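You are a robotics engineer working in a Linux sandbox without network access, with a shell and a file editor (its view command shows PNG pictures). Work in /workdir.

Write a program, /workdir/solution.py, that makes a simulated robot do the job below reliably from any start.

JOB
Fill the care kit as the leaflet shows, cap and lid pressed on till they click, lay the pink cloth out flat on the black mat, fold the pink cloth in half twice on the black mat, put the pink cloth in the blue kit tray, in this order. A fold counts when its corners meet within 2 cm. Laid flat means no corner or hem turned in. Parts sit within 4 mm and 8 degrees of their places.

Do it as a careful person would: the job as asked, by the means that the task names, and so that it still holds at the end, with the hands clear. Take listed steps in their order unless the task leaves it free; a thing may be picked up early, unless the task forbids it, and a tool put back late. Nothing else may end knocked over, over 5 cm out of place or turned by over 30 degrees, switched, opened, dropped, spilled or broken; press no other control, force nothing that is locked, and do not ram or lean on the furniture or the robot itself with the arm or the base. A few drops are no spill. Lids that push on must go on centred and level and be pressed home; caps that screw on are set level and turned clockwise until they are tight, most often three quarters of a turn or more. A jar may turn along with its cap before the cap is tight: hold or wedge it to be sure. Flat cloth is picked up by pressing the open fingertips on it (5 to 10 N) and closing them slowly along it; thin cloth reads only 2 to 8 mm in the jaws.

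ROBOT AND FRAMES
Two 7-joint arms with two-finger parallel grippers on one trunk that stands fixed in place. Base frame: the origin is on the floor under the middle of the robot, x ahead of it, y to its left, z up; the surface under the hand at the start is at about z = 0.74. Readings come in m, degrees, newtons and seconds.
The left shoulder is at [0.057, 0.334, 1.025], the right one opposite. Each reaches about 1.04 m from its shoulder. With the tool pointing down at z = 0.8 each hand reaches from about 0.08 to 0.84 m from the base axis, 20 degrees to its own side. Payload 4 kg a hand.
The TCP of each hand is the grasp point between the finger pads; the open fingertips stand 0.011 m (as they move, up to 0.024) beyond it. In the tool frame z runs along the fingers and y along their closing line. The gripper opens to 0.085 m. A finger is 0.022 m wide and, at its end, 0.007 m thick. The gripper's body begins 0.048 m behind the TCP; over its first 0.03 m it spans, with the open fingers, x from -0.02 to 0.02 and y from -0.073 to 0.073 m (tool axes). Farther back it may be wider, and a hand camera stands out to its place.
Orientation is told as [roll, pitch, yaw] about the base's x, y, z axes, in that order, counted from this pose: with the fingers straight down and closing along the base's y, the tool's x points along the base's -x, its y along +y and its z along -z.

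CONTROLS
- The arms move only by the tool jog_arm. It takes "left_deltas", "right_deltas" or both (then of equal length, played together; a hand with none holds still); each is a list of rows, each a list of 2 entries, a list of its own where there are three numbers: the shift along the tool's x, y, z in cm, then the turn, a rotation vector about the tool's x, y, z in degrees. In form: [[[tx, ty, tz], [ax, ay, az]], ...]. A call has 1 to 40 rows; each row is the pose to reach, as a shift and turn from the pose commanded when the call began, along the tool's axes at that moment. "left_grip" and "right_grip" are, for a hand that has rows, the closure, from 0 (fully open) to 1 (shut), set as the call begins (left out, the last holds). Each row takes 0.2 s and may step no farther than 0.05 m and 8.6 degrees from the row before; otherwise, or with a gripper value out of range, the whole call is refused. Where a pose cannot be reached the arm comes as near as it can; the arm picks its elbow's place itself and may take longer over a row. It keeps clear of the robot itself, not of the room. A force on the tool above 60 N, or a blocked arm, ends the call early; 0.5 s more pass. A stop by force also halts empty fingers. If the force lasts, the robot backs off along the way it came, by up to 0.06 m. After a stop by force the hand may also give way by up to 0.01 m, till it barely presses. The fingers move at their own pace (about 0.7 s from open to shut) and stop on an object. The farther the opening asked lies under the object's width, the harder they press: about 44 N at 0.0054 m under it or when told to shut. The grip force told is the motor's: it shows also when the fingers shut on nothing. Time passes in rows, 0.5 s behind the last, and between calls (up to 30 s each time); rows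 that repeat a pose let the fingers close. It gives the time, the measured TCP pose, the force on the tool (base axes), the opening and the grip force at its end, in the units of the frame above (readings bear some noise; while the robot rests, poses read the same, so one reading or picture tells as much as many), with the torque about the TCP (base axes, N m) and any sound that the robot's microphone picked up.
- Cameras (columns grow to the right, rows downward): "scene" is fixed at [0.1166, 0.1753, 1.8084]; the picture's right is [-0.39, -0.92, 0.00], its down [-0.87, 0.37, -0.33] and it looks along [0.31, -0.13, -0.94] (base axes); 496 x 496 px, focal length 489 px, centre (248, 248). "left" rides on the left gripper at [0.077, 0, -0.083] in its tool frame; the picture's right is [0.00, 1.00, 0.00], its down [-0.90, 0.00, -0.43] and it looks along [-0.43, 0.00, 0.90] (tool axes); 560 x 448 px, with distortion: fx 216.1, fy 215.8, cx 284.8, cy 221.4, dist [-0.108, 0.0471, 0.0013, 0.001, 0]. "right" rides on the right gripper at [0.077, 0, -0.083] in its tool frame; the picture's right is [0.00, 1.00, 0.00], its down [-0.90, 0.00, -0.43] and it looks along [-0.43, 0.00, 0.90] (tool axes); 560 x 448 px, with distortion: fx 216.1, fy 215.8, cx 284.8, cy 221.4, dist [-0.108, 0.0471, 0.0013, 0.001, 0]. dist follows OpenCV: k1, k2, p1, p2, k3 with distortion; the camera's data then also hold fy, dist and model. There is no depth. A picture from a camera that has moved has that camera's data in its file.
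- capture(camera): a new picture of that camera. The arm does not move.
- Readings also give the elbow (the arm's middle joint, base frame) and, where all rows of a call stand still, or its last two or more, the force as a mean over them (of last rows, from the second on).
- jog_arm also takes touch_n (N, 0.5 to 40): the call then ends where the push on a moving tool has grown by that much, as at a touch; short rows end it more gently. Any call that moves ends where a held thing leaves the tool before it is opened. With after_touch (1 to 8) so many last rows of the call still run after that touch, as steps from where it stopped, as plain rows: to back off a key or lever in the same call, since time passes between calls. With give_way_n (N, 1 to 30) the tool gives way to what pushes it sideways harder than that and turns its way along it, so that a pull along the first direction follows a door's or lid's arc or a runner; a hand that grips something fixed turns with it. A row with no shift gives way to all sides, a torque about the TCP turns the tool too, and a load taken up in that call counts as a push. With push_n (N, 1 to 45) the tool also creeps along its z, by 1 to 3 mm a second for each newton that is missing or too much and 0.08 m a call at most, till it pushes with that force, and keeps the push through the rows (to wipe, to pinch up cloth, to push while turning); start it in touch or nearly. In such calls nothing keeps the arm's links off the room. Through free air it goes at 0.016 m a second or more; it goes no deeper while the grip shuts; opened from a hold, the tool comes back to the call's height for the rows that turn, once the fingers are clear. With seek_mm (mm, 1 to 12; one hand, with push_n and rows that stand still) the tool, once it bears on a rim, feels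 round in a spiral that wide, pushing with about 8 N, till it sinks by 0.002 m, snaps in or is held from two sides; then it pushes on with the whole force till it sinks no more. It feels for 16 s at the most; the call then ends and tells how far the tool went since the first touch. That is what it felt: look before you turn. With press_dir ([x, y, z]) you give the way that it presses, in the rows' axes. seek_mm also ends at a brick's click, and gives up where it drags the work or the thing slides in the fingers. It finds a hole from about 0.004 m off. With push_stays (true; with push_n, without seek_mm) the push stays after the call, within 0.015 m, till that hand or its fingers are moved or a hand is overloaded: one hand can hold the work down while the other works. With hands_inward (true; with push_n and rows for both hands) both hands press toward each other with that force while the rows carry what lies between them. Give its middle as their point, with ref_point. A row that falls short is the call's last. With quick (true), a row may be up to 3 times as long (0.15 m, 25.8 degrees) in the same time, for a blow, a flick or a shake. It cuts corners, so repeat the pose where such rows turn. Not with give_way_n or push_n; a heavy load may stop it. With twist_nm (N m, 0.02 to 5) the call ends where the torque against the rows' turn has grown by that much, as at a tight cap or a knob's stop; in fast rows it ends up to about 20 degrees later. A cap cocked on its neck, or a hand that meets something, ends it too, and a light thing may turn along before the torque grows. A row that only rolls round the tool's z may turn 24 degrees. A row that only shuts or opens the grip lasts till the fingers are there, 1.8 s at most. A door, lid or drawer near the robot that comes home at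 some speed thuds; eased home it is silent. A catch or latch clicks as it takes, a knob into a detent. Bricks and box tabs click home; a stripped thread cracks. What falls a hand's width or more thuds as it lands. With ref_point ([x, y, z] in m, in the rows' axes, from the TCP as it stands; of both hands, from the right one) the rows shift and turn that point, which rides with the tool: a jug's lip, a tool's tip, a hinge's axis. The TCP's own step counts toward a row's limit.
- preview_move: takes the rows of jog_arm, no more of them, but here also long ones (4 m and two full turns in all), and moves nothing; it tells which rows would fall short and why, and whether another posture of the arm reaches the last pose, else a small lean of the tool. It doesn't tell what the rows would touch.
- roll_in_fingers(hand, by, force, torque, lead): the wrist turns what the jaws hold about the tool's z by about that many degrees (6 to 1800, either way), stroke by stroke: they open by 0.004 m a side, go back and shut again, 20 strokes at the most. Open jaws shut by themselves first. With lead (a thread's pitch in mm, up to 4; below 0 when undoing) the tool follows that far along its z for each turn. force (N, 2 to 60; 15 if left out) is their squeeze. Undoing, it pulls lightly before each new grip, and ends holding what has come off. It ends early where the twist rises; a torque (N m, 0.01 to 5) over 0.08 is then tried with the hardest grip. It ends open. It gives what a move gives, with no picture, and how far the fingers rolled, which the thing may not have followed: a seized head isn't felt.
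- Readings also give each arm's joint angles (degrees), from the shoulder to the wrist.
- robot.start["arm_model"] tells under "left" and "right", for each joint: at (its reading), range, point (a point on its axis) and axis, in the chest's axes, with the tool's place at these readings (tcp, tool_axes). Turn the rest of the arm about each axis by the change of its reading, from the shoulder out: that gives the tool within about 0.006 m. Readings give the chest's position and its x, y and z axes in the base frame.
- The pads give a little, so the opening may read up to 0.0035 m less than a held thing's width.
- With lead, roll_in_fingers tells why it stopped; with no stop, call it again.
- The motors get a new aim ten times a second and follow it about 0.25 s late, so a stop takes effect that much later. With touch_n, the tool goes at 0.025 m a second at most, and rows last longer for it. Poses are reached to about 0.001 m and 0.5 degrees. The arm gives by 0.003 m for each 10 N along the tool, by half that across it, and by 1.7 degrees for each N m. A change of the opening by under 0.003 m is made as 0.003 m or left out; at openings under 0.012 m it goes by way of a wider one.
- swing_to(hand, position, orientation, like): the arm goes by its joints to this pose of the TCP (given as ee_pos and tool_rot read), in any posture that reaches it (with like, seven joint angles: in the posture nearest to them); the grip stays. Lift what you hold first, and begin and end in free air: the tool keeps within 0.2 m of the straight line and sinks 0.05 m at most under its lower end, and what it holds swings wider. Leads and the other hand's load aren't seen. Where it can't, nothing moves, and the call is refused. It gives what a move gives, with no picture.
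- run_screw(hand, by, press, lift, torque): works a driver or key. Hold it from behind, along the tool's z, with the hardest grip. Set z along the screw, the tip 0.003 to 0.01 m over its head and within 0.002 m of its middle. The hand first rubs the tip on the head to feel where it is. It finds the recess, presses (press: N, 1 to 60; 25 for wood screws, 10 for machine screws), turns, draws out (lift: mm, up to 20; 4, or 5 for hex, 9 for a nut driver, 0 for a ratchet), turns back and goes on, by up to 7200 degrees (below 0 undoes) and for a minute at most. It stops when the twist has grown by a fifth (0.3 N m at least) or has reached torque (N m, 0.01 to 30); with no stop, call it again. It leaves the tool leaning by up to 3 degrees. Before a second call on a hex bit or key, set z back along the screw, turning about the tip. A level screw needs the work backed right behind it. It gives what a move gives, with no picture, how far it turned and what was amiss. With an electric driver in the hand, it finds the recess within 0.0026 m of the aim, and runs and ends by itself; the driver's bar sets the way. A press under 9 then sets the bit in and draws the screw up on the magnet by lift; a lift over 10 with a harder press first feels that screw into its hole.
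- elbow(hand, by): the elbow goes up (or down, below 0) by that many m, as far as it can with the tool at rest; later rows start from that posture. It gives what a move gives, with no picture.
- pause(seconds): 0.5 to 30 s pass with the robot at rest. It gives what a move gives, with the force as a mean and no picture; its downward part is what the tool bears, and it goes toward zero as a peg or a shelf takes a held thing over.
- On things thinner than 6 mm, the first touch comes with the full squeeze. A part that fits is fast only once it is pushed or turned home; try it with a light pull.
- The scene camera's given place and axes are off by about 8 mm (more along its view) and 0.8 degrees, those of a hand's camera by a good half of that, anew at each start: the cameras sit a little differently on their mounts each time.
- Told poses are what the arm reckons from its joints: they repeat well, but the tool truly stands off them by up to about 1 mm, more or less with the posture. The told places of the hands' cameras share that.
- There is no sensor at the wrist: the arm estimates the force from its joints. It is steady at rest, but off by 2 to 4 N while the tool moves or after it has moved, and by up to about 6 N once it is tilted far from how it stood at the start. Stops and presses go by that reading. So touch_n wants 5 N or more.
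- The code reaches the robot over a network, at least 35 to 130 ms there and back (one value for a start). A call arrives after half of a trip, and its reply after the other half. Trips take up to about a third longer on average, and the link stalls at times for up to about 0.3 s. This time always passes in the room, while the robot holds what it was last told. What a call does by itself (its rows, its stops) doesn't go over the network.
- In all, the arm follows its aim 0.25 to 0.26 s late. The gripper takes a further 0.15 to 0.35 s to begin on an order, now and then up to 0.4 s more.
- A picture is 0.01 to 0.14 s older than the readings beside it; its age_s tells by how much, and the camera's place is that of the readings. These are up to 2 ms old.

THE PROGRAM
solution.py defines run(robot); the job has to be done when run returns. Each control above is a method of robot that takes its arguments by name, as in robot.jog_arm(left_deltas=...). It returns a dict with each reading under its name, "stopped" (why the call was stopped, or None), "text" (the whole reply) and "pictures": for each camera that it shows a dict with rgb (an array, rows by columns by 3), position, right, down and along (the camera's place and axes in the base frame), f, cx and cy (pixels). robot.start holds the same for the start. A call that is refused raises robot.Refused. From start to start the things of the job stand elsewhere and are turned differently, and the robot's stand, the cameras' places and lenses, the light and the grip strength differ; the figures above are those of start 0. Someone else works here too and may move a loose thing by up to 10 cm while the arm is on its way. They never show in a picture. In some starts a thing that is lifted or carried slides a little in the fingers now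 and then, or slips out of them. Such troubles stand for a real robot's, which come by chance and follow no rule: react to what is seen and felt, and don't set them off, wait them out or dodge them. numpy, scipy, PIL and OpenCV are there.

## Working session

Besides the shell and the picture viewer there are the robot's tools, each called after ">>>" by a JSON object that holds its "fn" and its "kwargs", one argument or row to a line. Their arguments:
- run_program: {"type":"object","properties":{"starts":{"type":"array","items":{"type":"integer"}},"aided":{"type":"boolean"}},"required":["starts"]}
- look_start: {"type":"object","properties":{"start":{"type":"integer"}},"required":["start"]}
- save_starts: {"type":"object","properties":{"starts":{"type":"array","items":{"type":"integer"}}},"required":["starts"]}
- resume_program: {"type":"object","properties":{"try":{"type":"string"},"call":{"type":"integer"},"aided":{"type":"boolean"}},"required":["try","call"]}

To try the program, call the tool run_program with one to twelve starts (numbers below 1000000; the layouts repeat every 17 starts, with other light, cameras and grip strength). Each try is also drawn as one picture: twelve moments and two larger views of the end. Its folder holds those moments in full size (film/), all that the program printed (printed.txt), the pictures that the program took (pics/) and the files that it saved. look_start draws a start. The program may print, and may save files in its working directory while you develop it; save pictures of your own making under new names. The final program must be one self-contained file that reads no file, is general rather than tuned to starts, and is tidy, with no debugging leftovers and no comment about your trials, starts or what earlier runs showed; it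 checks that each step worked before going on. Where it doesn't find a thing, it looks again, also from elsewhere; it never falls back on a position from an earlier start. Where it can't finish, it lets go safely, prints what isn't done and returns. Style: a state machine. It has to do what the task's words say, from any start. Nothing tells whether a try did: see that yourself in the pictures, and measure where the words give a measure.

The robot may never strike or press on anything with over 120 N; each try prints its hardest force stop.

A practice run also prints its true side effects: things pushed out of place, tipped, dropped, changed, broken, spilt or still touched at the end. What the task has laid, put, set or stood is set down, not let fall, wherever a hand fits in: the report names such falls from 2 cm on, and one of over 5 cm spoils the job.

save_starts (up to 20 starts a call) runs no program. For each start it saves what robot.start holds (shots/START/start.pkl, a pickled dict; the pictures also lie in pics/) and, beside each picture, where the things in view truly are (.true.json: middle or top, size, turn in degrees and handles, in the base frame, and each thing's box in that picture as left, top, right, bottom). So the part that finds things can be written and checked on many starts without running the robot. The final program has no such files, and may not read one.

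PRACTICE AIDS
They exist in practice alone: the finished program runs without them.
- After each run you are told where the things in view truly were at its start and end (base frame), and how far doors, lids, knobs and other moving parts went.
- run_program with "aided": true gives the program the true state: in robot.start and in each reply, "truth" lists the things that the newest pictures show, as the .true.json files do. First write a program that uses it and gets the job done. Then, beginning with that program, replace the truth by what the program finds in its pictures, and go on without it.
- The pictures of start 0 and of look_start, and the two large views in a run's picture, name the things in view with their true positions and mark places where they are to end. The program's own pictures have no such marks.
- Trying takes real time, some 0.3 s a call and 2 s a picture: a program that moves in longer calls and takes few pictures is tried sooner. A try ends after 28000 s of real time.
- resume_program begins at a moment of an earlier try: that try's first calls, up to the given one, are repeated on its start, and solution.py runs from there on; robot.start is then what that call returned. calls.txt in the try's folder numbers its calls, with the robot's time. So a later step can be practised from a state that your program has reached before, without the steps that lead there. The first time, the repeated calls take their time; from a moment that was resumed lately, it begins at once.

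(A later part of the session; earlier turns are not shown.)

```bash
cd /workdir; cat src/20_view.py src/40_cloth.py
```

```text
# ---------------------------------------------------------------------------- pictures

TABLE_COLOUR = np.array([77.0, 145.0, 123.0])
COLOURS = ('table', 'tray', 'grey', 'white', 'dark', 'red', 'orange', 'brown', 'yellow', 'green',
           'blue', 'purple')


def sort_colours(rgb):
    """How well each pixel fits each of COLOURS, with the green table as the white balance."""
    red, green, blue = np.moveaxis(rgb, -1, 0)
    table = rgb[(green > 1.4 * red) & (green > 0.98 * blue) & (green > 50)]
    gain = TABLE_COLOUR / np.median(table, 0) if len(table) > 500 else 1.0
    balanced = (cv2.GaussianBlur(rgb, (0, 0), 0.6) * gain / 255).astype(np.float32)
    hue, sat, value = np.moveaxis(cv2.cvtColor(balanced, cv2.COLOR_RGB2HSV), -1, 0)

    def tint(middle, half, least):
        return ramp(np.abs(wrap(hue - middle)), half + 8, half) * ramp(sat, least - 0.12, least)

    pale = ramp(sat, 0.36, 0.24)
    glare = np.maximum(tint(42, 20, 0.2), pale) * ramp(value, 0.55, 0.7)
    return np.stack([
        tint(161, 7, 0.33), tint(217, 10, 0.36), pale * ramp(value, 0.22, 0.32),
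        pale * ramp(value, 0.36, 0.52), np.maximum(ramp(value, 0.2, 0.13), pale * ramp(value, 0.5, 0.4)),
        tint(0, 9, 0.55), np.maximum(tint(33, 14, 0.3) * ramp(value, 0.4, 0.55), glare), tint(27, 15, 0.42),
        tint(60, 12, 0.5), tint(134, 11, 0.5), tint(212, 10, 0.62), tint(270, 15, 0.28)], -1)


class View:
    """A picture by the camera of the hand at pose. mount (a turn and a shift) corrects the camera's place."""

    def __init__(self, picture, pose, opening, mount):
        self.rgb = picture['rgb'].astype(np.float32)
        self.told_origin = pose.point + pose.axes @ CAMERA_ON_TOOL
        self.told_axes = Rotation.from_matrix(
            np.array([picture['right'], picture['down'], picture['along']]).T).as_matrix()
        self.focal = np.array([picture['f'], picture.get('fy', picture['f'])])
        self.centre = np.array([picture['cx'], picture['cy']]) - 0.5
        self.dist = np.array(picture.get('dist', np.zeros(5)), float)
        self.remount(mount)
        self.colours = sort_colours(self.rgb)
        hidden = np.pad(np.zeros(np.subtract(self.rgb.shape[:2], 2), np.uint8), 1, constant_values=1)
        for piece in hand_pieces(opening)[:8]:
            pixels = self.project(pose.point + piece @ pose.axes.T)
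            cv2.fillConvexPoly(hidden, cv2.convexHull(pixels.astype(np.int32)), 1)
        self.free = cv2.dilate(hidden, np.ones((9, 9))) == 0

    def remount(self, mount):
        self.axes = self.told_axes @ Rotation.from_rotvec(mount[:3]).as_matrix()
        self.origin = self.told_origin + self.told_axes @ mount[3:]

    def project(self, points):
        local = (points - self.origin) @ self.axes
        depth = np.maximum(local[..., 2], 1e-3)
        x, y = local[..., 0] / depth, local[..., 1] / depth
        k1, k2, p1, p2, k3 = self.dist
        r2 = np.minimum(x * x + y * y, 6.0)
        gain = 1 + r2 * (k1 + r2 * (k2 + r2 * k3))
        bent = np.stack([x * gain + 2 * p1 * x * y + p2 * (r2 + 2 * x * x),
                         y * gain + 2 * p2 * x * y + p1 * (r2 + 2 * y * y)], -1)
        return bent * self.focal + self.centre

    def pixels(self, points):
        u, v = np.moveaxis(np.rint(self.project(points).clip(-1, 1e4)).astype(int), -1, 0)
        return v.clip(0, self.rgb.shape[0] - 1), u.clip(0, self.rgb.shape[1] - 1)

    def shows(self, points):
        return self.free[self.pixels(points)]

    def sample(self, image, points):
        pixels = np.moveaxis(self.project(points)[..., ::-1], -1, 0)
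        return map_coordinates(image, pixels, order=1, mode='nearest')

    def colour_at(self, points, colour):
        """How well the points fit a colour, given by its name or by one number for each point."""
        return self.colours[(*self.pixels(points), COLOURS.index(colour) if isinstance(colour, str) else colour)]

    def edges(self, image, points, normals, span):
        """For each point: how far along its normal the image rises most steeply, and by how much."""
        step = 0.0002
        offsets = np.arange(-span - 0.002, span + 0.002, step)
        profile = self.sample(image, points[:, None] + offsets[:, None] * normals[:, None])
        slope = gaussian_filter1d(profile, 3.0, axis=1, order=1, mode='nearest')
        peak = slope[:, 10:-10].argmax(1) + 10
        before, top, after = (slope[np.arange(len(points)), peak + k] for k in (-1, 0, 1))
        fine = np.clip(0.5 * (before - after) / np.minimum(before - 2 * top + after, -1e-9), -1, 1)
        clear = (top >= before) & (top >= after) & self.shows(points)
        return offsets[peak] + step * fine, top * clear


def opened(mask, size):
    """The mask without what is thinner than size."""
    return cv2.morphologyEx(mask.astype(np.uint8), cv2.MORPH_OPEN, np.ones((size, size))) > 0


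def largest(mask):
    """The mask's largest connected patch."""
    count, labels, stats, _ = cv2.connectedComponentsWithStats(mask.astype(np.uint8))
    return labels == 1 + stats[1:, cv2.CC_STAT_AREA].argmax() if count > 1 else mask


def spot_rectangle(view, colour, z, least_area):
    """The middle, the sides and the turn of the largest patch of this colour at height z, or None."""
    cells = at(view.origin, z) + grid(0.5, 0.005)
    patch = cells[largest(opened(square(view.shows(cells) & (view.colour_at(cells, colour) > 0.5)), 7)).ravel()]
    return cv2.minAreaRect(patch[:, :2].astype(np.float32)) if len(patch) * 0.005 ** 2 > least_area else None


@dataclass(frozen=True, eq=False)
class Outline:
    """Points on a thing's edges, in its own frame; the normals lead to where shade(rgb) is higher."""
    points: np.ndarray
    normals: np.ndarray
    shade: np.ndarray


def rectangle(low, high, z):
    """Points on a rectangle's sides, clear of its corners, and their outward normals."""
    points, normals = [], []
    for along, across in ((0, 1), (1, 0)):
        for side, sign in ((low, -1), (high, 1)):
            for t in np.linspace(low[along] + 0.015, high[along] - 0.015, 24):
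                points.append(np.eye(3)[along] * t + np.eye(3)[across] * side[across] + UP * z)
                normals.append(np.eye(3)[across] * sign)
    return np.array(points), np.array(normals)


def align(outline, place, views, mount=None):
    """Moves place till the outline lies on the edges in the views; corrects mount too if given.

    Returns the place, the mount and the share of the outline in view that found its edge.
    """
    def placed(x):
        return Place(at(x[:2], place.origin[2]), math.degrees(x[2]))

    def misfits(x):
        moved = placed(x).world(outline.points)
        found = [] if mount is None else [x[3:6] / 0.03, x[6:] / 0.02]
        for view, (keep, pixels, across) in zip(views, seen):
            if mount is not None:
                view.remount(x[3:])
            found.append(((view.project(moved[keep]) - pixels) * across).sum(1))
        return np.concatenate(found)

    x = np.r_[place.origin[:2], math.radians(place.turn), [] if mount is None else mount]
    for span in (0.014, 0.008, 0.004, 0.002, 0.002):
        points, normals = placed(x).world(outline.points), outline.normals @ spin(placed(x).turn).T
        seen = []
        for view in views:
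            offsets, strength = view.edges(view.rgb @ outline.shade, points, normals, span)
            keep = strength > 0.35
            edge = (points + offsets[:, None] * normals)[keep]
            pixels = view.project(edge)
            tangent = unit(view.project(edge + 0.001 * np.cross(UP, normals[keep])) - pixels)
            seen.append((keep, pixels, tangent[:, ::-1] * [1, -1]))
        if sum(keep.sum() for keep, _, _ in seen) < 30:
            return place, mount, 0.0
        x = least_squares(misfits, x, loss='cauchy', f_scale=150 * span, x_scale=0.001).x
    good = (np.abs(misfits(x)) < 0.8).sum() / sum(view.shows(points).sum() for view in views)
    return placed(x), x[3:], good


# ---------------------------------------------------------------------------- the cloth

SIDE = 0.298
MAT_HALF = np.array([0.195, 0.22])
MAT_OUTLINE = Outline(*rectangle(-MAT_HALF, MAT_HALF, 0.0), np.array([-0.5, 1.0, 0.0]))


def spot_mat(view):
    """A rough place of the black mat, or None."""
    black = spot_rectangle(view, 'dark', TABLE, 0.06)
    if black is None or abs(max(black[1]) - 2 * MAT_HALF[1]) > 0.04:
        return None
    middle, sides, turn = black
    return Place(at(middle, TABLE), wrap(2 * (turn + 90 * (sides[0] > sides[1]))) / 2)


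def is_pink(rgb):
    red, green, blue = np.moveaxis(rgb, -1, 0)
    excess = 0.65 * red + 0.35 * blue - green
    return (excess > np.maximum(12, 0.12 * red)) & (blue > 0.85 * green) & (red > 0.97 * blue) & (green > 0.35 * red)


class Room:
    """What the hands must keep clear of at the mat: the filled kit, and all that hides the table behind the mat."""

    STEP = 0.005

    def __init__(self, mat, views, tray, standing):
        self.mat, self.tray, self.standing = mat, tray, standing
        cells = mat.origin + grid(0.6, self.STEP)
        on_mat = self.margin(cells) > -0.005
        free = (cells[:, 0] < mat.origin[0] + 0.13) | (np.abs(tray.local(cells)[:, :2]) < TRAY_HALF + 0.015).all(1)
        for view in views:
            free |= view.shows(cells) & ((view.colour_at(cells, 'table') > 0.4) | is_pink(view.rgb[view.pixels(cells)])
                                         | on_mat & (view.colour_at(cells, 'dark') > 0.5))
        self.first, self.gaps = cells[0], distance_transform_edt(~opened(square(~free), 5)) * self.STEP

    def margin(self, points):
        """How far inside the mat's edges the points lie."""
        return (MAT_HALF - np.abs(self.mat.local(points)[..., :2])).min(-1)

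    def on_table(self, points, margin):
        """Do the points lie this far inside the table's edges and the tray's side?"""
        x, y, _ = np.moveaxis(self.mat.local(points), -1, 0)
        return np.minimum.reduce([x + 0.225, 0.27 - y, y + 0.225]) > margin

    def gap(self, points):
        """How far the points lie from what stands behind the mat."""
        index = np.rint((points - self.first) / self.STEP).astype(int).clip(0, len(self.gaps) - 1)
        return self.gaps[index[..., 0], index[..., 1]]

    def admits(self, pose, body):
        """Is there room for the hand, given by the points of its body, at pose?"""
        points = pose.point + body @ pose.axes.T
        return self.gap(points).min() > 0.012 and clearance(points, self.tray, self.standing) > 0.008

    def touching(self, hand, point, heading, opening=0.0, level=False, most=54):
        """The pose with the fingertips on point that leans least, or None. If level, both touch."""
        body = np.vstack(hand_pieces(opening))
        for pitch, roll in LEANS:
            if math.hypot(pitch, roll) > most:
                return None
            if roll == 0 or not level and pitch % 9 == roll % 9 == 0:
                pose = fingertips_on(point, heading, pitch, roll, opening)
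                if reachable(hand, pose) and reachable(hand, pose.shifted(UP * 0.04)) and self.admits(pose, body):
                    return pose


def fingertips_on(point, heading, pitch, roll, opening):
    """The pose in which the fingertips' middle is over point and their lowest edge as high as it."""
    pose = Pose(point, heading, pitch, roll)
    edge = np.abs(pose.axes[2, :2]) @ [0.011, opening / 2 + 0.007]
    return pose.holding([0, 0, tip_length(opening)], point + UP * edge)


def line_through(points):
    """A line's middle and direction, and how far the points stray from it."""
    middle = points.mean(0)
    along = np.linalg.svd(points - middle, full_matrices=False)[2][0]
    along *= np.sign(along @ (points[-1] - points[0]))
    return middle, along, np.abs((points - middle) @ np.cross(UP, along)).max()


def crossing(point, along, other, other_along):
    return point + along * np.linalg.lstsq(np.array([along, -other_along]).T, other - point, rcond=None)[0][0]


def hem_shift(view, points, outward):
    """How far outward the cloth's edge lies from the points where it was, or None if it is not near them."""
    offsets, strength = view.edges(np.maximum(view.rgb @ [1, -1, 0], 0), points, np.tile(-outward, (len(points), 1)), 0.012)
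    return -np.median(offsets[strength > 0.3]) if (strength > 0.3).mean() > 0.5 else None


@dataclass(frozen=True, eq=False)
class Tip:
    """A point where the cloth's outline turns. flaw is near 0 where it looks like a true, flat corner."""
    index: int
    point: np.ndarray
    ahead: np.ndarray  # the outline's direction from here, counterclockwise
    behind: np.ndarray  # and clockwise
    angle: float
    flaw: float

    @property
    def inward(self):
        return unit(self.ahead + self.behind)

    @property
    def inside(self):
        """Where a fingertip just fits on it."""
        return self.point + 0.016 * self.inward


class Shape:
    """The cloth as seen from above. Its outline has a point each mm, counterclockwise."""

    def __init__(self, outline):
        self.outline = outline
        moments = cv2.moments((outline[:, :2] * 1000).astype(np.float32))
        self.area = moments['m00'] / 1e6
        self.middle = at(np.array([moments['m10'], moments['m01']]) / moments['m00'] / 1000, outline[0, 2])
        behind, ahead = (np.roll(outline, shift, 0) - outline for shift in (14, -14))
        angles = np.degrees(np.arctan2(np.cross(ahead, behind)[:, 2], (ahead * behind).sum(1))) % 360
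        self.tips = [self.tip(k) for k in np.flatnonzero(angles < 140)
                     if angles[k] == angles.take(k + np.arange(-12, 13), mode='wrap').min()]

    def stretch(self, index, first, last):
        """The outline's points from first to last mm beyond index."""
        return self.outline.take(index + np.arange(first, last, np.sign(last)), 0, mode='wrap')

    def tip(self, index):
        (middle, ahead, stray), (other, behind, other_stray) = (
            line_through(self.stretch(index, 5 * way, 30 * way)) for way in (1, -1))
        angle = (bearing(behind) - bearing(ahead)) % 360
        apex = crossing(middle, ahead, other, behind)
        blunt = norm(self.stretch(index, -6, 7) - apex).min()
        bowed = max(line_through(self.stretch(index, 5 * way, 70 * way))[2] for way in (1, -1))
        flaw = (abs(angle - 90) / 10 + max(0, blunt - 0.0015) / 0.001 + max(0, stray - 0.0006, other_stray - 0.0006) / 0.0007
                + min(1.0, max(0, bowed - 0.002) / 0.003))
        return Tip(index, apex if blunt < 0.005 else self.outline[index], ahead, behind, angle, flaw)

    def edge(self, tip, way, distance):
        """The outline at this distance from the tip, counterclockwise (way 1) or clockwise (-1):
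        its point, its direction away from the tip, and how far it strays from a straight line on the way."""
        mm = round(distance * 1000)
        point, along, _ = line_through(self.stretch(tip.index, (mm - 16) * way, (mm + 17) * way))
        return point, along, line_through(self.stretch(tip.index, 5 * way, (mm + 17) * way))[2]

    def corners(self):
        """Where the lines of its four sides meet: near right, far right, far left, near left."""
        middle, _, turn = cv2.minAreaRect(self.outline[:, :2].astype(np.float32))
        offsets, sides = self.outline - at(middle, self.middle[2]), []
        for outward in (towards(wrap(4 * turn) / 4 + a) for a in (180, -90, 0, 90)):
            along = offsets @ np.cross(UP, outward)
            side = self.outline[(offsets @ outward > 0) & (np.abs(along) < 0.75 * along.max())]
            x, y, *point = cv2.fitLine(side[:, :2].astype(np.float32) * 1000, cv2.DIST_HUBER, 0, 0.01, 0.01).ravel()
            sides.append((at(point, self.middle[2] * 1000) / 1000, at((x, y), 0)))
        return np.array([crossing(*sides[k], *sides[(k + 1) % 4]) for k in range(4)])

    @cached_property
    def whole(self):
        """The place of the whole square whose sides follow most of the outline."""
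        def flush(values):
            low, high = values.min() + SIDE / 2, values.max() - SIDE / 2
            middles = (low, high) if low - high > 0.012 else [(low + high) / 2]
            return max((np.exp(-((np.abs(values - middle) - SIDE / 2) / 0.005) ** 2).sum(), middle) for middle in middles)

        def fit(turn):
            (one, x), (other, y) = (flush(values) for values in (self.outline @ spin(turn)).T[:2])
            return one + other, Place(spin(turn) @ [x, y, self.middle[2]], turn)

        return max(map(fit, np.arange(-45, 45, 0.5)), key=lambda option: option[0])[1]

    def shortfalls(self):
        """Points round the whole square, and the way from the outline to each."""
        rim = self.whole.world([point for point in grid(SIDE / 2, SIDE / 4) if np.abs(point).max() > 0.4 * SIDE])
        return rim, rim - self.outline[norm(rim[:, None] - self.outline).argmin(1)]

    @cached_property
    def lack(self):
        """By how much the outline falls short of the whole square, where it does most."""
        return norm(self.shortfalls()[1]).max()

    def is_flat(self, slack):
        return self.area > 0.955 * SIDE ** 2 and self.lack < slack

    def lies_in(self, view):
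        """Does the view show the cloth's edges where they were?"""
        inward = np.cross(UP, unit(np.roll(self.outline, -5, 0) - np.roll(self.outline, 5, 0)))
        inside, outside = self.outline + 0.008 * inward, self.outline - 0.008 * inward
        fits = is_pink(view.rgb[view.pixels(inside)]) & ~is_pink(view.rgb[view.pixels(outside)])
        shown = view.shows(inside) & view.shows(outside)
        return fits[shown].sum() > 0.7 * shown.sum()

    def is_rectangle(self, width, length):
        """Is this the shape of layers of that size whose edges lie on each other?"""
        sides = sorted(cv2.minAreaRect(self.outline[:, :2].astype(np.float32))[1])
        return np.abs(np.subtract(sides, (width, length))).max() < 0.018 and self.area > 0.84 * width * length

    def dragged(self, start, ends, points):
        """Where the points get to and how far the cloth turns, as it trails behind start going to each of the ends."""
        arm, axis, shifts = norm(start - self.middle), unit(start - self.middle), ends - start
        off = np.arctan2(np.cross(axis, shifts)[:, 2], shifts @ axis)
        turns = off - 2 * np.arctan(np.tan(off / 2) * np.exp(-norm(shifts) / (arm + self.area / 6 / arm)))
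        spins = Rotation.from_rotvec(turns[:, None] * UP).as_matrix()
        return ends[:, None] + np.einsum('kij,pj->kpi', spins, points - start), np.degrees(turns)

    def hem(self, outward, point):
        """The outline's outermost point on the line through point, as a finger's width meets it."""
        beside = np.abs((self.outline - point) @ np.cross(UP, outward))
        return point + outward * ((self.outline[beside < beside.min() + 0.01] - point) @ outward).max()

    def share_beyond(self, a, b):
        """The share of the area that lies to the right of the line from a to b."""
        right = np.cross(UP, unit(a - b))
        cut = self.outline - np.minimum((self.outline - a) @ right, 0)[:, None] * right
        return cv2.contourArea(cut[:, :2].astype(np.float32)) / self.area


def cloth_shape(view, middle, room, z=TABLE):
    """The shape of the cloth round middle, or None, and whether all of it is in view."""
    cells = at(middle, z) + grid(0.34, 0.001)
    image = square(np.stack([view.sample(view.rgb[..., k], cells) for k in range(3)], -1))
    red, shown = image[..., 0], square(view.shows(cells))
    glaring = (red > 200) & square((room.margin(cells) > 0) & (room.gap(cells) > 0.01))
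    mask = largest(opened(shown & (is_pink(cv2.GaussianBlur(image, (0, 0), 1)) | glaring), 7)).astype(np.uint8)
    if mask.sum() < 3000:
        return None, False
    # The edge lies where the red is halfway between the cloth's and the ground's.
    inside, near = (grow(mask, np.ones((7, 7))) > 0 for grow in (cv2.erode, cv2.dilate))
    high, low = (cv2.GaussianBlur(red * zone, (0, 0), 4) / (cv2.GaussianBlur(np.float32(zone), (0, 0), 4) + 1e-9)
                 for zone in (inside, ~near))
    mask = inside | near & np.where(high > low + 25, red > (high + low) / 2, mask > 0)
    contour = max(cv2.findContours(mask.astype(np.uint8), cv2.RETR_EXTERNAL, cv2.CHAIN_APPROX_NONE)[0], key=len)[:, 0]
    outline = gaussian_filter1d(square(cells)[contour[:, 1], contour[:, 0]], 1.0, axis=0, mode='wrap')
    outline = outline[::int(np.sign(cv2.contourArea(outline[:, :2].astype(np.float32), True)))]
    outline = np.vstack([outline, outline[:1]])
    run = np.r_[0, np.cumsum(norm(np.diff(outline, axis=0)))]
    outline = np.stack([np.interp(np.arange(0, run[-1], 0.001), run, column) for column in outline.T], -1)
    return Shape(outline), bool(np.pad(shown[1:-1, 1:-1], 1)[near].all())
```

```bash
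cd /workdir; cat src/30_kitsee.py src/50_job.py
```

```text
# ---------------------------------------------------------------------------- the kit

TRAY_FLOOR = TABLE + 0.004
BLOCK_TOP = TABLE + 0.020
TRAY_RIM = TABLE + 0.024
TRAY_HALF = np.array([0.1475, 0.1])
COMPARTMENT = np.array([0.0475, 0.0, 0.0])  # its middle, in the tray's frame
POCKETS = {  # x and y in the tray's frame, radius
    'tin': (-0.0783, -0.0637, 0.0225), 'blower': (-0.0783, 0.0001, 0.0197),
    'mist': (-0.0743, 0.0678, 0.0155), 'brush': (-0.1262, -0.0558, 0.0140),
    'swab': (-0.1243, 0.0081, 0.0100), 'dropper': (-0.1202, 0.0678, 0.0124)}
GREY_SHADE = np.array([1.0, 0.0, -0.65])  # high on the grey block, low on all that borders on it


def tray_outline(empty):
    """The grey block's sides and the rims of its empty pockets."""
    points, normals = rectangle((-0.1475, -0.1), (-0.0525, 0.1), BLOCK_TOP - TABLE)
    points, normals = [points], [-normals]
    for x, y, radius in (POCKETS[name] for name in empty):
        points.append([x, y, BLOCK_TOP - TABLE] + radius * ring(36))
        normals.append(ring(36))
    return Outline(np.vstack(points), np.vstack(normals), GREY_SHADE)


def spot_tray(view):
    """A rough place of the tray: a big blue square with the grey block beside it."""
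    blue = spot_rectangle(view, 'tray', TRAY_RIM - 0.004, 0.02)
    if blue is None:
        return None
    middle, _, turn = blue
    places = [Place(at(middle, TABLE) - COMPARTMENT[0] * towards(a), wrap(a)) for a in turn + np.arange(4) * 90]
    block = [-0.1, 0, BLOCK_TOP - TABLE] + grid(0.04, 0.01) * [1, 2, 0]
    return max(places, key=lambda place: view.colour_at(place.world(block), 'grey').mean()
               - view.colour_at(place.world(block), 'dark').mean())


class Part:
    """A round part. profile lists (height, radius, colour up to the next entry), in mm from its foot."""

    SLANTS = 36  # pictures of it are kept for this many slants of the line of sight

    def __init__(self, profile, hold, rim):
        self.hold = hold / 1000  # the fingertips' height over the foot
        self.rim_height, self.rim_radius = np.array(rim) / 1000  # its outline from straight above
        self.heights, self.radii = np.array([entry[:2] for entry in profile]).T / 1000
        self.bands = np.array([COLOURS.index(entry[2]) if entry[2] else -1 for entry in profile])
        self.height, self.radius = self.heights[-1], self.radii.max()
        self.width = 2 * np.interp(self.hold + np.arange(0, 0.03, 0.001), self.heights, self.radii, right=0).max()
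        self.pixels, self.colours, self.weights = (
            np.array(column) for column in zip(*(self.draw(math.pi * k / self.SLANTS) for k in range(self.SLANTS + 1))))

    def draw(self, slant):
        """The part seen from this slant: each pixel's place (sideways, up, toward the eye), colour and weight.
        Weights are positive on the part and negative around it."""
        tall, wide = math.hypot(self.height / 2, self.radius) + 0.007, self.radius + 0.007
        side, up, depth = np.meshgrid(np.arange(-wide, wide, 0.0025), np.arange(-tall, tall, 0.0025),
                                      np.arange(0.06, -0.06, -0.0005))
        z = self.height / 2 + up * math.sin(slant) + depth * math.cos(slant)
        out = np.hypot(side, depth * math.sin(slant) - up * math.cos(slant))
        solid = out < np.interp(z, self.heights, self.radii, left=-1, right=-1)
        z, depth = (np.take_along_axis(a, solid.argmax(-1)[..., None], -1)[..., 0] for a in (z, depth))
        colours = np.where(solid.any(-1), self.bands[np.searchsorted(self.heights, z) - 1], -1)
        gap, nearest = distance_transform_edt(colours < 0, return_indices=True)
        colours, depth = colours[tuple(nearest)], depth[tuple(nearest)]
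        weights = np.zeros(gap.shape)
        for colour in set(self.bands) - {-1}:
            on, around = (colours == colour) & (gap == 0), (colours == colour) & (gap < 2.5) & ~solid.any(-1)
            weights += math.sqrt(on.sum()) * (on / max(on.sum(), 1) - 0.9 * around / max(around.sum(), 1))
        pixels = np.stack([side[..., 0], up[..., 0], depth], -1).reshape(-1, 3)
        return pixels, colours.ravel(), weights.ravel() / max(weights[weights > 0].sum(), 1e-9)

    def likeness(self, views, middles, axis=UP):
        """For each of the middles: do the views show the part's colours there, and not around it?"""
        total, seen = np.zeros(len(middles)), np.zeros(len(middles))
        for view in views:
            sight = unit(view.origin - middles)
            side = unit(np.cross(axis, sight) + 1e-9)
            slant = np.rint(np.arccos(np.clip(sight @ axis, -1, 1)) / math.pi * self.SLANTS).astype(int)
            points = middles[:, None] + self.pixels[slant] @ np.stack([side, np.cross(sight, side), sight], 1)
            weights = self.weights[slant]
            whole = (np.abs(weights) * view.shows(points)).sum(1) > 0.9 * np.abs(weights).sum(1)
            total += whole * (weights * view.colour_at(points, self.colours[slant])).sum(1)
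            seen += whole
        return total / np.maximum(seen, 1)

    def sharpen(self, views, middles, axis=UP):
        """The likeliest of the middles, made more exact, and its likeness."""
        for finer in (grid(0.004, 0.002), grid(0.0014, 0.0007), np.zeros((1, 3))):
            likeness = self.likeness(views, middles, axis)
            middles = middles[likeness.argmax()] + finer
        return middles[0], likeness.max()

    def spot(self, views, feet):
        """Where among the feet the part most likely stands, with bare table round it, and its likeness there."""
        hint, seen = np.zeros(len(feet)), np.zeros(len(feet))
        for view, k in itertools.product(views, np.flatnonzero(self.bands >= 0)):
            band = feet + UP * self.heights[k:k + 2].mean()
            hint += view.colour_at(band, self.bands[k]) * view.shows(band) * (1 if self.bands[k] > DARK else 0.3)
            seen += view.shows(band)
        hint /= np.maximum(seen, 1)
        likely = hint >= hint.max() / 4
        feet, hint = feet[likely], hint[likely]
        round_it = feet[:, None] + ring(12) * (self.radius + 0.006)
        bare = np.max([view.colour_at(round_it, 'table') * view.shows(round_it) for view in views], 0).mean(1)
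        best = (hint * ramp(bare, 0.3, 0.7)).argsort()[-250:]
        middle, likeness = self.sharpen(views, feet[best[bare[best] >= min(0.5, bare[best].max())]] + UP * self.height / 2)
        return middle - UP * self.height / 2, likeness


DARK = COLOURS.index('dark')
PARTS = {
    'blower': Part([(0, 19, 'red'), (20, 19, 'red'), (35, 20.5, 'red'), (52, 16, 'red'), (62, 5, None),
                    (88, 2, None)], hold=24, rim=(38, 20.3)),
    'lid': Part([(0, 22.5, 'purple'), (11, 22.5, None)], hold=1.5, rim=(11, 22.5)),
    'mist': Part([(0, 15, 'blue'), (18, 15, None), (48, 15, 'blue'), (58, 15, 'blue'), (64, 9, 'white'),
                  (74, 9, 'white'), (75, 6.5, 'white'), (89, 6.5, None)], hold=36, rim=(58, 15)),
    'tin': Part([(0, 22, None), (23, 22, None), (24, 20, 'white'), (30, 20, None)], hold=17.5, rim=(30, 20)),
    'brush': Part([(0, 13.5, 'yellow'), (35, 13.5, 'yellow'), (36, 11, 'dark'), (53, 14, 'dark'),
                   (60, 12, None)], hold=20, rim=(54, 14)),
    'swab': Part([(0, 9.5, 'green'), (20, 9.5, None), (44, 9.5, 'green'), (56, 9.5, 'white'),
                  (66, 9.5, None)], hold=36, rim=(66, 9.5)),
    'dropper': Part([(0, 12, 'brown'), (12, 12, None), (34, 12, 'brown'), (40, 12, 'brown'), (46, 7.5, 'dark'),
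                     (56, 7.5, 'dark'), (57, 4.5, 'dark'), (68, 4.5, None)], hold=22, rim=(40, 12)),
    'cap': Part([(0, 11.5, 'brown'), (27, 11, 'orange'), (28, 11, None)], hold=8, rim=(28, 11))}


def centre_of_rings(view, guess, radius):
    """The point near guess round which the view, taken from straight above, shows the crispest rings."""
    offsets = np.arange(radius - 0.004, radius + 0.0025, 0.0004)[:, None, None] * ring(40)
    for steps in (grid(0.004, 0.0008), grid(0.0008, 0.0002), grid(0.0002, 0.00005)):
        centres = guess + steps
        rings = np.stack([view.sample(view.rgb[..., k], centres[:, None, None] + offsets) for k in range(3)], -1)
        slope = np.diff(np.sqrt(rings + 5), axis=1)
        slope /= np.sqrt(np.sqrt((slope ** 2).sum((1, 3), keepdims=True)) + 0.3)
        guess = centres[(slope.mean(2) ** 2).sum((1, 2)).argmax()]
    return guess


def clearance(points, tray, standing):
    """How far the points stay from the tray and from the standing parts, a list of (part, foot)."""
    local = tray.local(points)
    beside = (np.abs(local[:, :2]) - TRAY_HALF).max(1)
    above = points[:, 2] - np.where(local[:, 0] > -0.056, TRAY_RIM, BLOCK_TOP)
    gaps = [np.maximum(beside, above * 8).min()]
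    for part, foot in standing:
        offset = points - foot
        widest = np.maximum.accumulate(part.radii[::-1])[::-1]
        beside = norm(offset[:, :2]) - np.interp(offset[:, 2], part.heights, widest)
        gaps.append(np.maximum(beside, offset[:, 2] - part.height).min())
    return min(gaps)


def unseen_share(points, tray, views):
    """The share of the points where something unknown may stand: no view has seen the table or the tray
    through them. Toward the table's near edge the views see the floor instead, so those do not count."""
    free = [(view.colour_at(points, 'table') + view.colour_at(points, 'tray') > 0.4) & view.shows(points)
            for view in views]
    return 1 - (np.any(free, 0) | (points[:, 0] < tray.origin[0])).mean()


def holding_pose(part, foot, heading, pitch):
    """The hand's pose when it holds the part that stands at foot."""
    lean = math.radians(abs(pitch))
    tips = foot + UP * (part.hold + 0.011 * math.sin(lean))
    pose = Pose(tips + UP * min(0.012, (part.height - tips[2] + foot[2]) / 2), heading, pitch)
    return pose.holding([0, 0, tip_length(part.width) - (pose.point - tips)[2] / math.cos(lean)], pose.point)


def best_pose(part, foot, pitch, spare, tray, standing, views=()):
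    """(cost, pose): the hold at foot that leaves most room, with the fingers opened by spare."""
    body, ahead = np.vstack(hand_pieces(part.width + spare)), azimuth('right', foot)
    options = [(math.inf, None)]
    for heading in ahead + np.arange(-125, 126, 10):
        pose = holding_pose(part, foot, heading, pitch)
        if reachable('right', pose) and reachable('right', pose.shifted(UP * 0.12)):
            points = pose.point + body @ pose.axes.T
            room = clearance(points, tray, standing)
            cost = 3 * ramp(room, 0.012, 0) + 3000 * max(0.001 - room, 0) + abs(heading - ahead) / 300
            options.append((cost + (10 * unseen_share(points, tray, views) if views else 0), pose))
    return min(options, key=lambda option: option[0])


# ---------------------------------------------------------------------------- the state machines

REST = {'left': Pose(np.array([0.5, 0.35, 1.05]), 0, 20), 'right': Pose(np.array([0.4, -0.4, 1.05]), 20, 20)}
OVER_PARTS = TABLE + 0.11  # nothing of the kit stands this high


def lookout(hand, point, height, heading=0.0, pitch=0.0):
    """The pose that has the hand's camera straight above point."""
    return reaching(hand, Pose(point, heading, pitch).holding(CAMERA_ON_TOOL, at(point, TABLE + height)), CAMERA_ON_TOOL)


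class Machine:
    """Each state is a method that does one step and returns the next state, or None at the end."""

    def __init__(self, hands):
        self.hands = hands
        self.tries = {}

    def run(self):
        state = self.begin
        while state:
            try:
                state = state()
            except Interrupted as reason:
                print('Interrupted:', reason)
                self.count('recover', 12)
                state = self.recover

    def count(self, what, most):
        """Counts a try at something and gives up when there have been too many."""
        self.tries[what] = self.tries.get(what, 0) + 1
        if self.tries[what] > most:
            raise GiveUp(f'too many tries: {what}')
        return self.tries[what]

    def look_from(self, hand, pose, opening=None):
        now = self.hands.pose[hand]
        self.hands.move(**{hand: [now.at_least(min(pose.point[2], OVER_PARTS + 0.03)), pose]}, opening=opening)
        return self.hands.look(hand)


KIT_ORDER = ('tin', 'blower', 'mist', 'lid', 'cap', 'brush', 'swab', 'dropper')  # the leaflet's steps
CLOSURES = {'lid': ('tin', 0.024), 'cap': ('mist', 0.066)}  # what it closes, and how high it sits on that
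FINGER_ROOM = 0.016


class KitJob(Machine):
    """Fills the kit with the right hand."""

    def __init__(self, hands):
        super().__init__(hands)
        self.tray = None
        self.views = []  # the last survey of the loose parts
        self.loose = {}  # name: foot, of the parts on the table
        self.seated = {}  # name: foot in the tray's frame
        self.held = None  # (name, the hand's pose at the part's foot)
        self.goal = None  # the hand's pose when the held part is home

    # ---- finding the kit

    def begin(self):
        for hand in ('left', 'right'):
            self.hands.swing(hand, REST[hand])
        self.hands.set_opening(FULL_OPENING, 'left', 'right')
        return self.calibrate

    def empty_pockets(self):
        return [name for name in POCKETS if name not in self.seated]

    def find_tray(self):
        """Looks over the table from one spot after another till the tray shows."""
        for spot in ((0.52, -0.2), (0.42, -0.05), (0.62, -0.3), (0.45, -0.4)):
            view = self.look_from('right', lookout('right', spot, 0.45, pitch=12))
            rough = spot_tray(view)
            if rough:
                self.tray, _, share = align(tray_outline(self.empty_pockets()), rough, [view])
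                if share > 0.35:
                    return view
        raise GiveUp('the tray is nowhere to be seen')

    def calibrate(self):
        """Finds how the right camera sits on its hand, from views of the pockets from several sides."""
        self.count('calibrate', 3)
        views = [self.find_tray()]
        block = self.tray.world([-0.1, 0, 0])
        ahead = azimuth('right', block)
        for heading, height in ((0, 0.23), (90, 0.23), (0, 0.32), (-90, 0.23)):
            spot = block + 0.02 * towards(ahead + heading)
            views.append(self.look_from('right', lookout('right', spot, height, ahead + heading)))
        self.tray, mount, share = align(tray_outline(POCKETS), self.tray, views, self.hands.mounts['right'])
        if share < 0.75:
            return self.calibrate
        self.hands.mounts['right'] = mount
        return self.survey

    def survey(self):
        """Finds the parts that are still on the table."""
        spots = ((-0.12, -0.1), (0.03, -0.12), (0.16, -0.14), (0.18, -0.33), (0.03, -0.33), (-0.12, -0.33))
        self.views = [self.look_from('right', lookout('right', self.tray.origin + [x, y, 0], 0.36, pitch=16))
                      for x, y in spots]
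        feet = self.tray.origin + [0.08, -0.15, 0] + grid(0.36, 0.004)
        feet = feet[(np.abs(self.tray.local(feet)[:, :2]) > TRAY_HALF + 0.005).any(1)]
        self.loose = {}
        for name, part in PARTS.items():
            if name not in self.seated:
                foot, likeness = part.spot(self.views, feet)
                if likeness > 0.35:
                    self.loose[name] = foot
                    feet = feet[norm(feet - foot) > part.radius + 0.006]
        return self.pick

    # ---- filling the kit

    def seat_of(self, name):
        """Where the part's foot belongs."""
        if name in CLOSURES:
            under, height = CLOSURES[name]
            return self.tray.world(self.seated[under]) + UP * height
        return at(self.tray.world(POCKETS[name]), TRAY_FLOOR)

    def standing(self, *but):
        feet = {**self.loose, **{name: self.tray.world(foot) for name, foot in self.seated.items()}}
        return [(PARTS[name], foot) for name, foot in feet.items() if name not in but]

    def setting_pose(self, name, pitch):
        under = CLOSURES.get(name, (name,))[0]
        return best_pose(PARTS[name], self.seat_of(name), pitch, 0.008, self.tray, self.standing(name, under))

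    def picking_pose(self, name):
        """The hold that leaves most room, both where the part stands and where it goes."""
        best = (math.inf, None)
        for pitch in sorted(range(-36, 37, 4), key=abs):
            if abs(pitch) / 6 < best[0]:
                cost, pose = best_pose(PARTS[name], self.loose[name], pitch, FINGER_ROOM, self.tray,
                                       self.standing(name), self.views)
                if pose:
                    cost += abs(pitch) / 6 + self.setting_pose(name, pitch)[0]
                    best = min(best, (cost, pose), key=lambda option: option[0])
        if best[1] is None:
            raise GiveUp(f'the {name} is out of reach')
        return best[1]

    def look_down_on(self, point, pose, hanging=0.025):
        """A view from straight above point, with the hand turned much as in pose and its load over all parts."""
        above = replace(pose, pitch=np.clip(pose.pitch, -8, 16)).holding(CAMERA_ON_TOOL, point)
        above = above.at_least(OVER_PARTS + hanging)
        if not reachable('right', above):
            heading = azimuth('right', point) if pose.pitch >= 0 else pose.heading
            above = lookout('right', point, 0.25 + hanging, heading)
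        self.hands.move(right=[self.hands.pose['right'].at_least(OVER_PARTS + hanging), above])
        return self.hands.look('right')

    def measure(self, name, foot, pose, views=()):
        """The exact foot of the part if it stands at about the given one, else None."""
        part = PARTS[name]
        view = self.look_down_on(foot, pose)
        foot = at(centre_of_rings(view, foot + UP * part.rim_height, part.rim_radius), foot[2])
        return foot if part.likeness([view, *views], np.array([foot + UP * part.height / 2]))[0] > 0.3 else None

    def pick(self):
        name = next((name for name in KIT_ORDER if name not in self.seated), None)
        if name is None:
            return None
        self.count(name, 5)
        if name not in self.loose:
            return self.survey
        part, pose = PARTS[name], self.picking_pose(name)
        foot = self.measure(name, self.loose[name], pose)
        if foot is None:
            return self.survey
        pose = holding_pose(part, foot, pose.heading, pose.pitch)
        self.hands.move(right=pose.at_least(OVER_PARTS + 0.025), opening=part.width + FINGER_ROOM)
        if self.hands.feel('right', pose, 8):
            raise Interrupted('the fingers met something')
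        self.hands.set_opening(part.width - 0.011, 'right')
        if not -0.009 < self.hands.opening('right') - part.width < 0.003:
            raise Interrupted('the fingers are empty')
        self.held = name, pose.shifted(-foot)
        del self.loose[name]
        return self.carry

    def carry(self):
        name, hold = self.held
        part = PARTS[name]
        pose = self.setting_pose(name, hold.pitch)[1]
        view = self.look_down_on(self.seat_of(name), pose, hold.point[2])
        tray, _, share = align(tray_outline(self.empty_pockets()), self.tray, [view])
        if share < 0.35:
            self.find_tray()
            return self.carry
        self.tray = tray
        seat = self.seat_of(name)
        if name in CLOSURES:
            under = PARTS[CLOSURES[name][0]]
            rim = centre_of_rings(view, at(seat, TRAY_FLOOR + under.rim_height), under.rim_radius)
            entry = TRAY_FLOOR + under.height
        else:
            rim = centre_of_rings(view, at(seat, BLOCK_TOP), POCKETS[name][2])
            entry = BLOCK_TOP
        self.goal = holding_pose(part, at(rim, seat[2]), pose.heading, hold.pitch)
        self.hands.move(right=[self.goal.at_least(OVER_PARTS + hold.point[2]),
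                               self.goal.shifted(UP * (entry - seat[2] + 0.02))])
        return self.press_on if name in CLOSURES else self.insert

    def short_of_goal(self):
        return self.hands.measured('right').point[2] - self.goal.point[2]

    def insert(self):
        self.hands.feel('right', self.goal.shifted(-UP * 0.004))
        if self.short_of_goal() > 0.003:
            self.hands.press('right', 12, 3, seek_mm=4)
        return self.let_go

    def press_on(self):
        self.hands.feel('right', self.goal.shifted(-UP * 0.004))
        for force in (20, 30):
            if not self.hands.heard_click():
                self.hands.press('right', force, 6)
        return self.let_go

    def let_go(self):
        name, _ = self.held
        self.hands.set_opening(PARTS[name].width + 0.008, 'right')
        self.held = None
        self.hands.move(right=self.hands.pose['right'].at_least(OVER_PARTS + 0.035))
        seat = self.seat_of(name)
        foot = self.measure(name, seat, self.hands.pose['right'], [self.hands.look('right')])
        if foot is None or norm(foot - seat) > 0.003:
            return self.survey
        self.seated[name] = self.tray.local(seat)
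        return self.pick

    def recover(self):
        self.held = None
        self.hands.set_opening(min(FULL_OPENING, self.hands.opening('right') + 0.015), 'right')
        return self.survey
```

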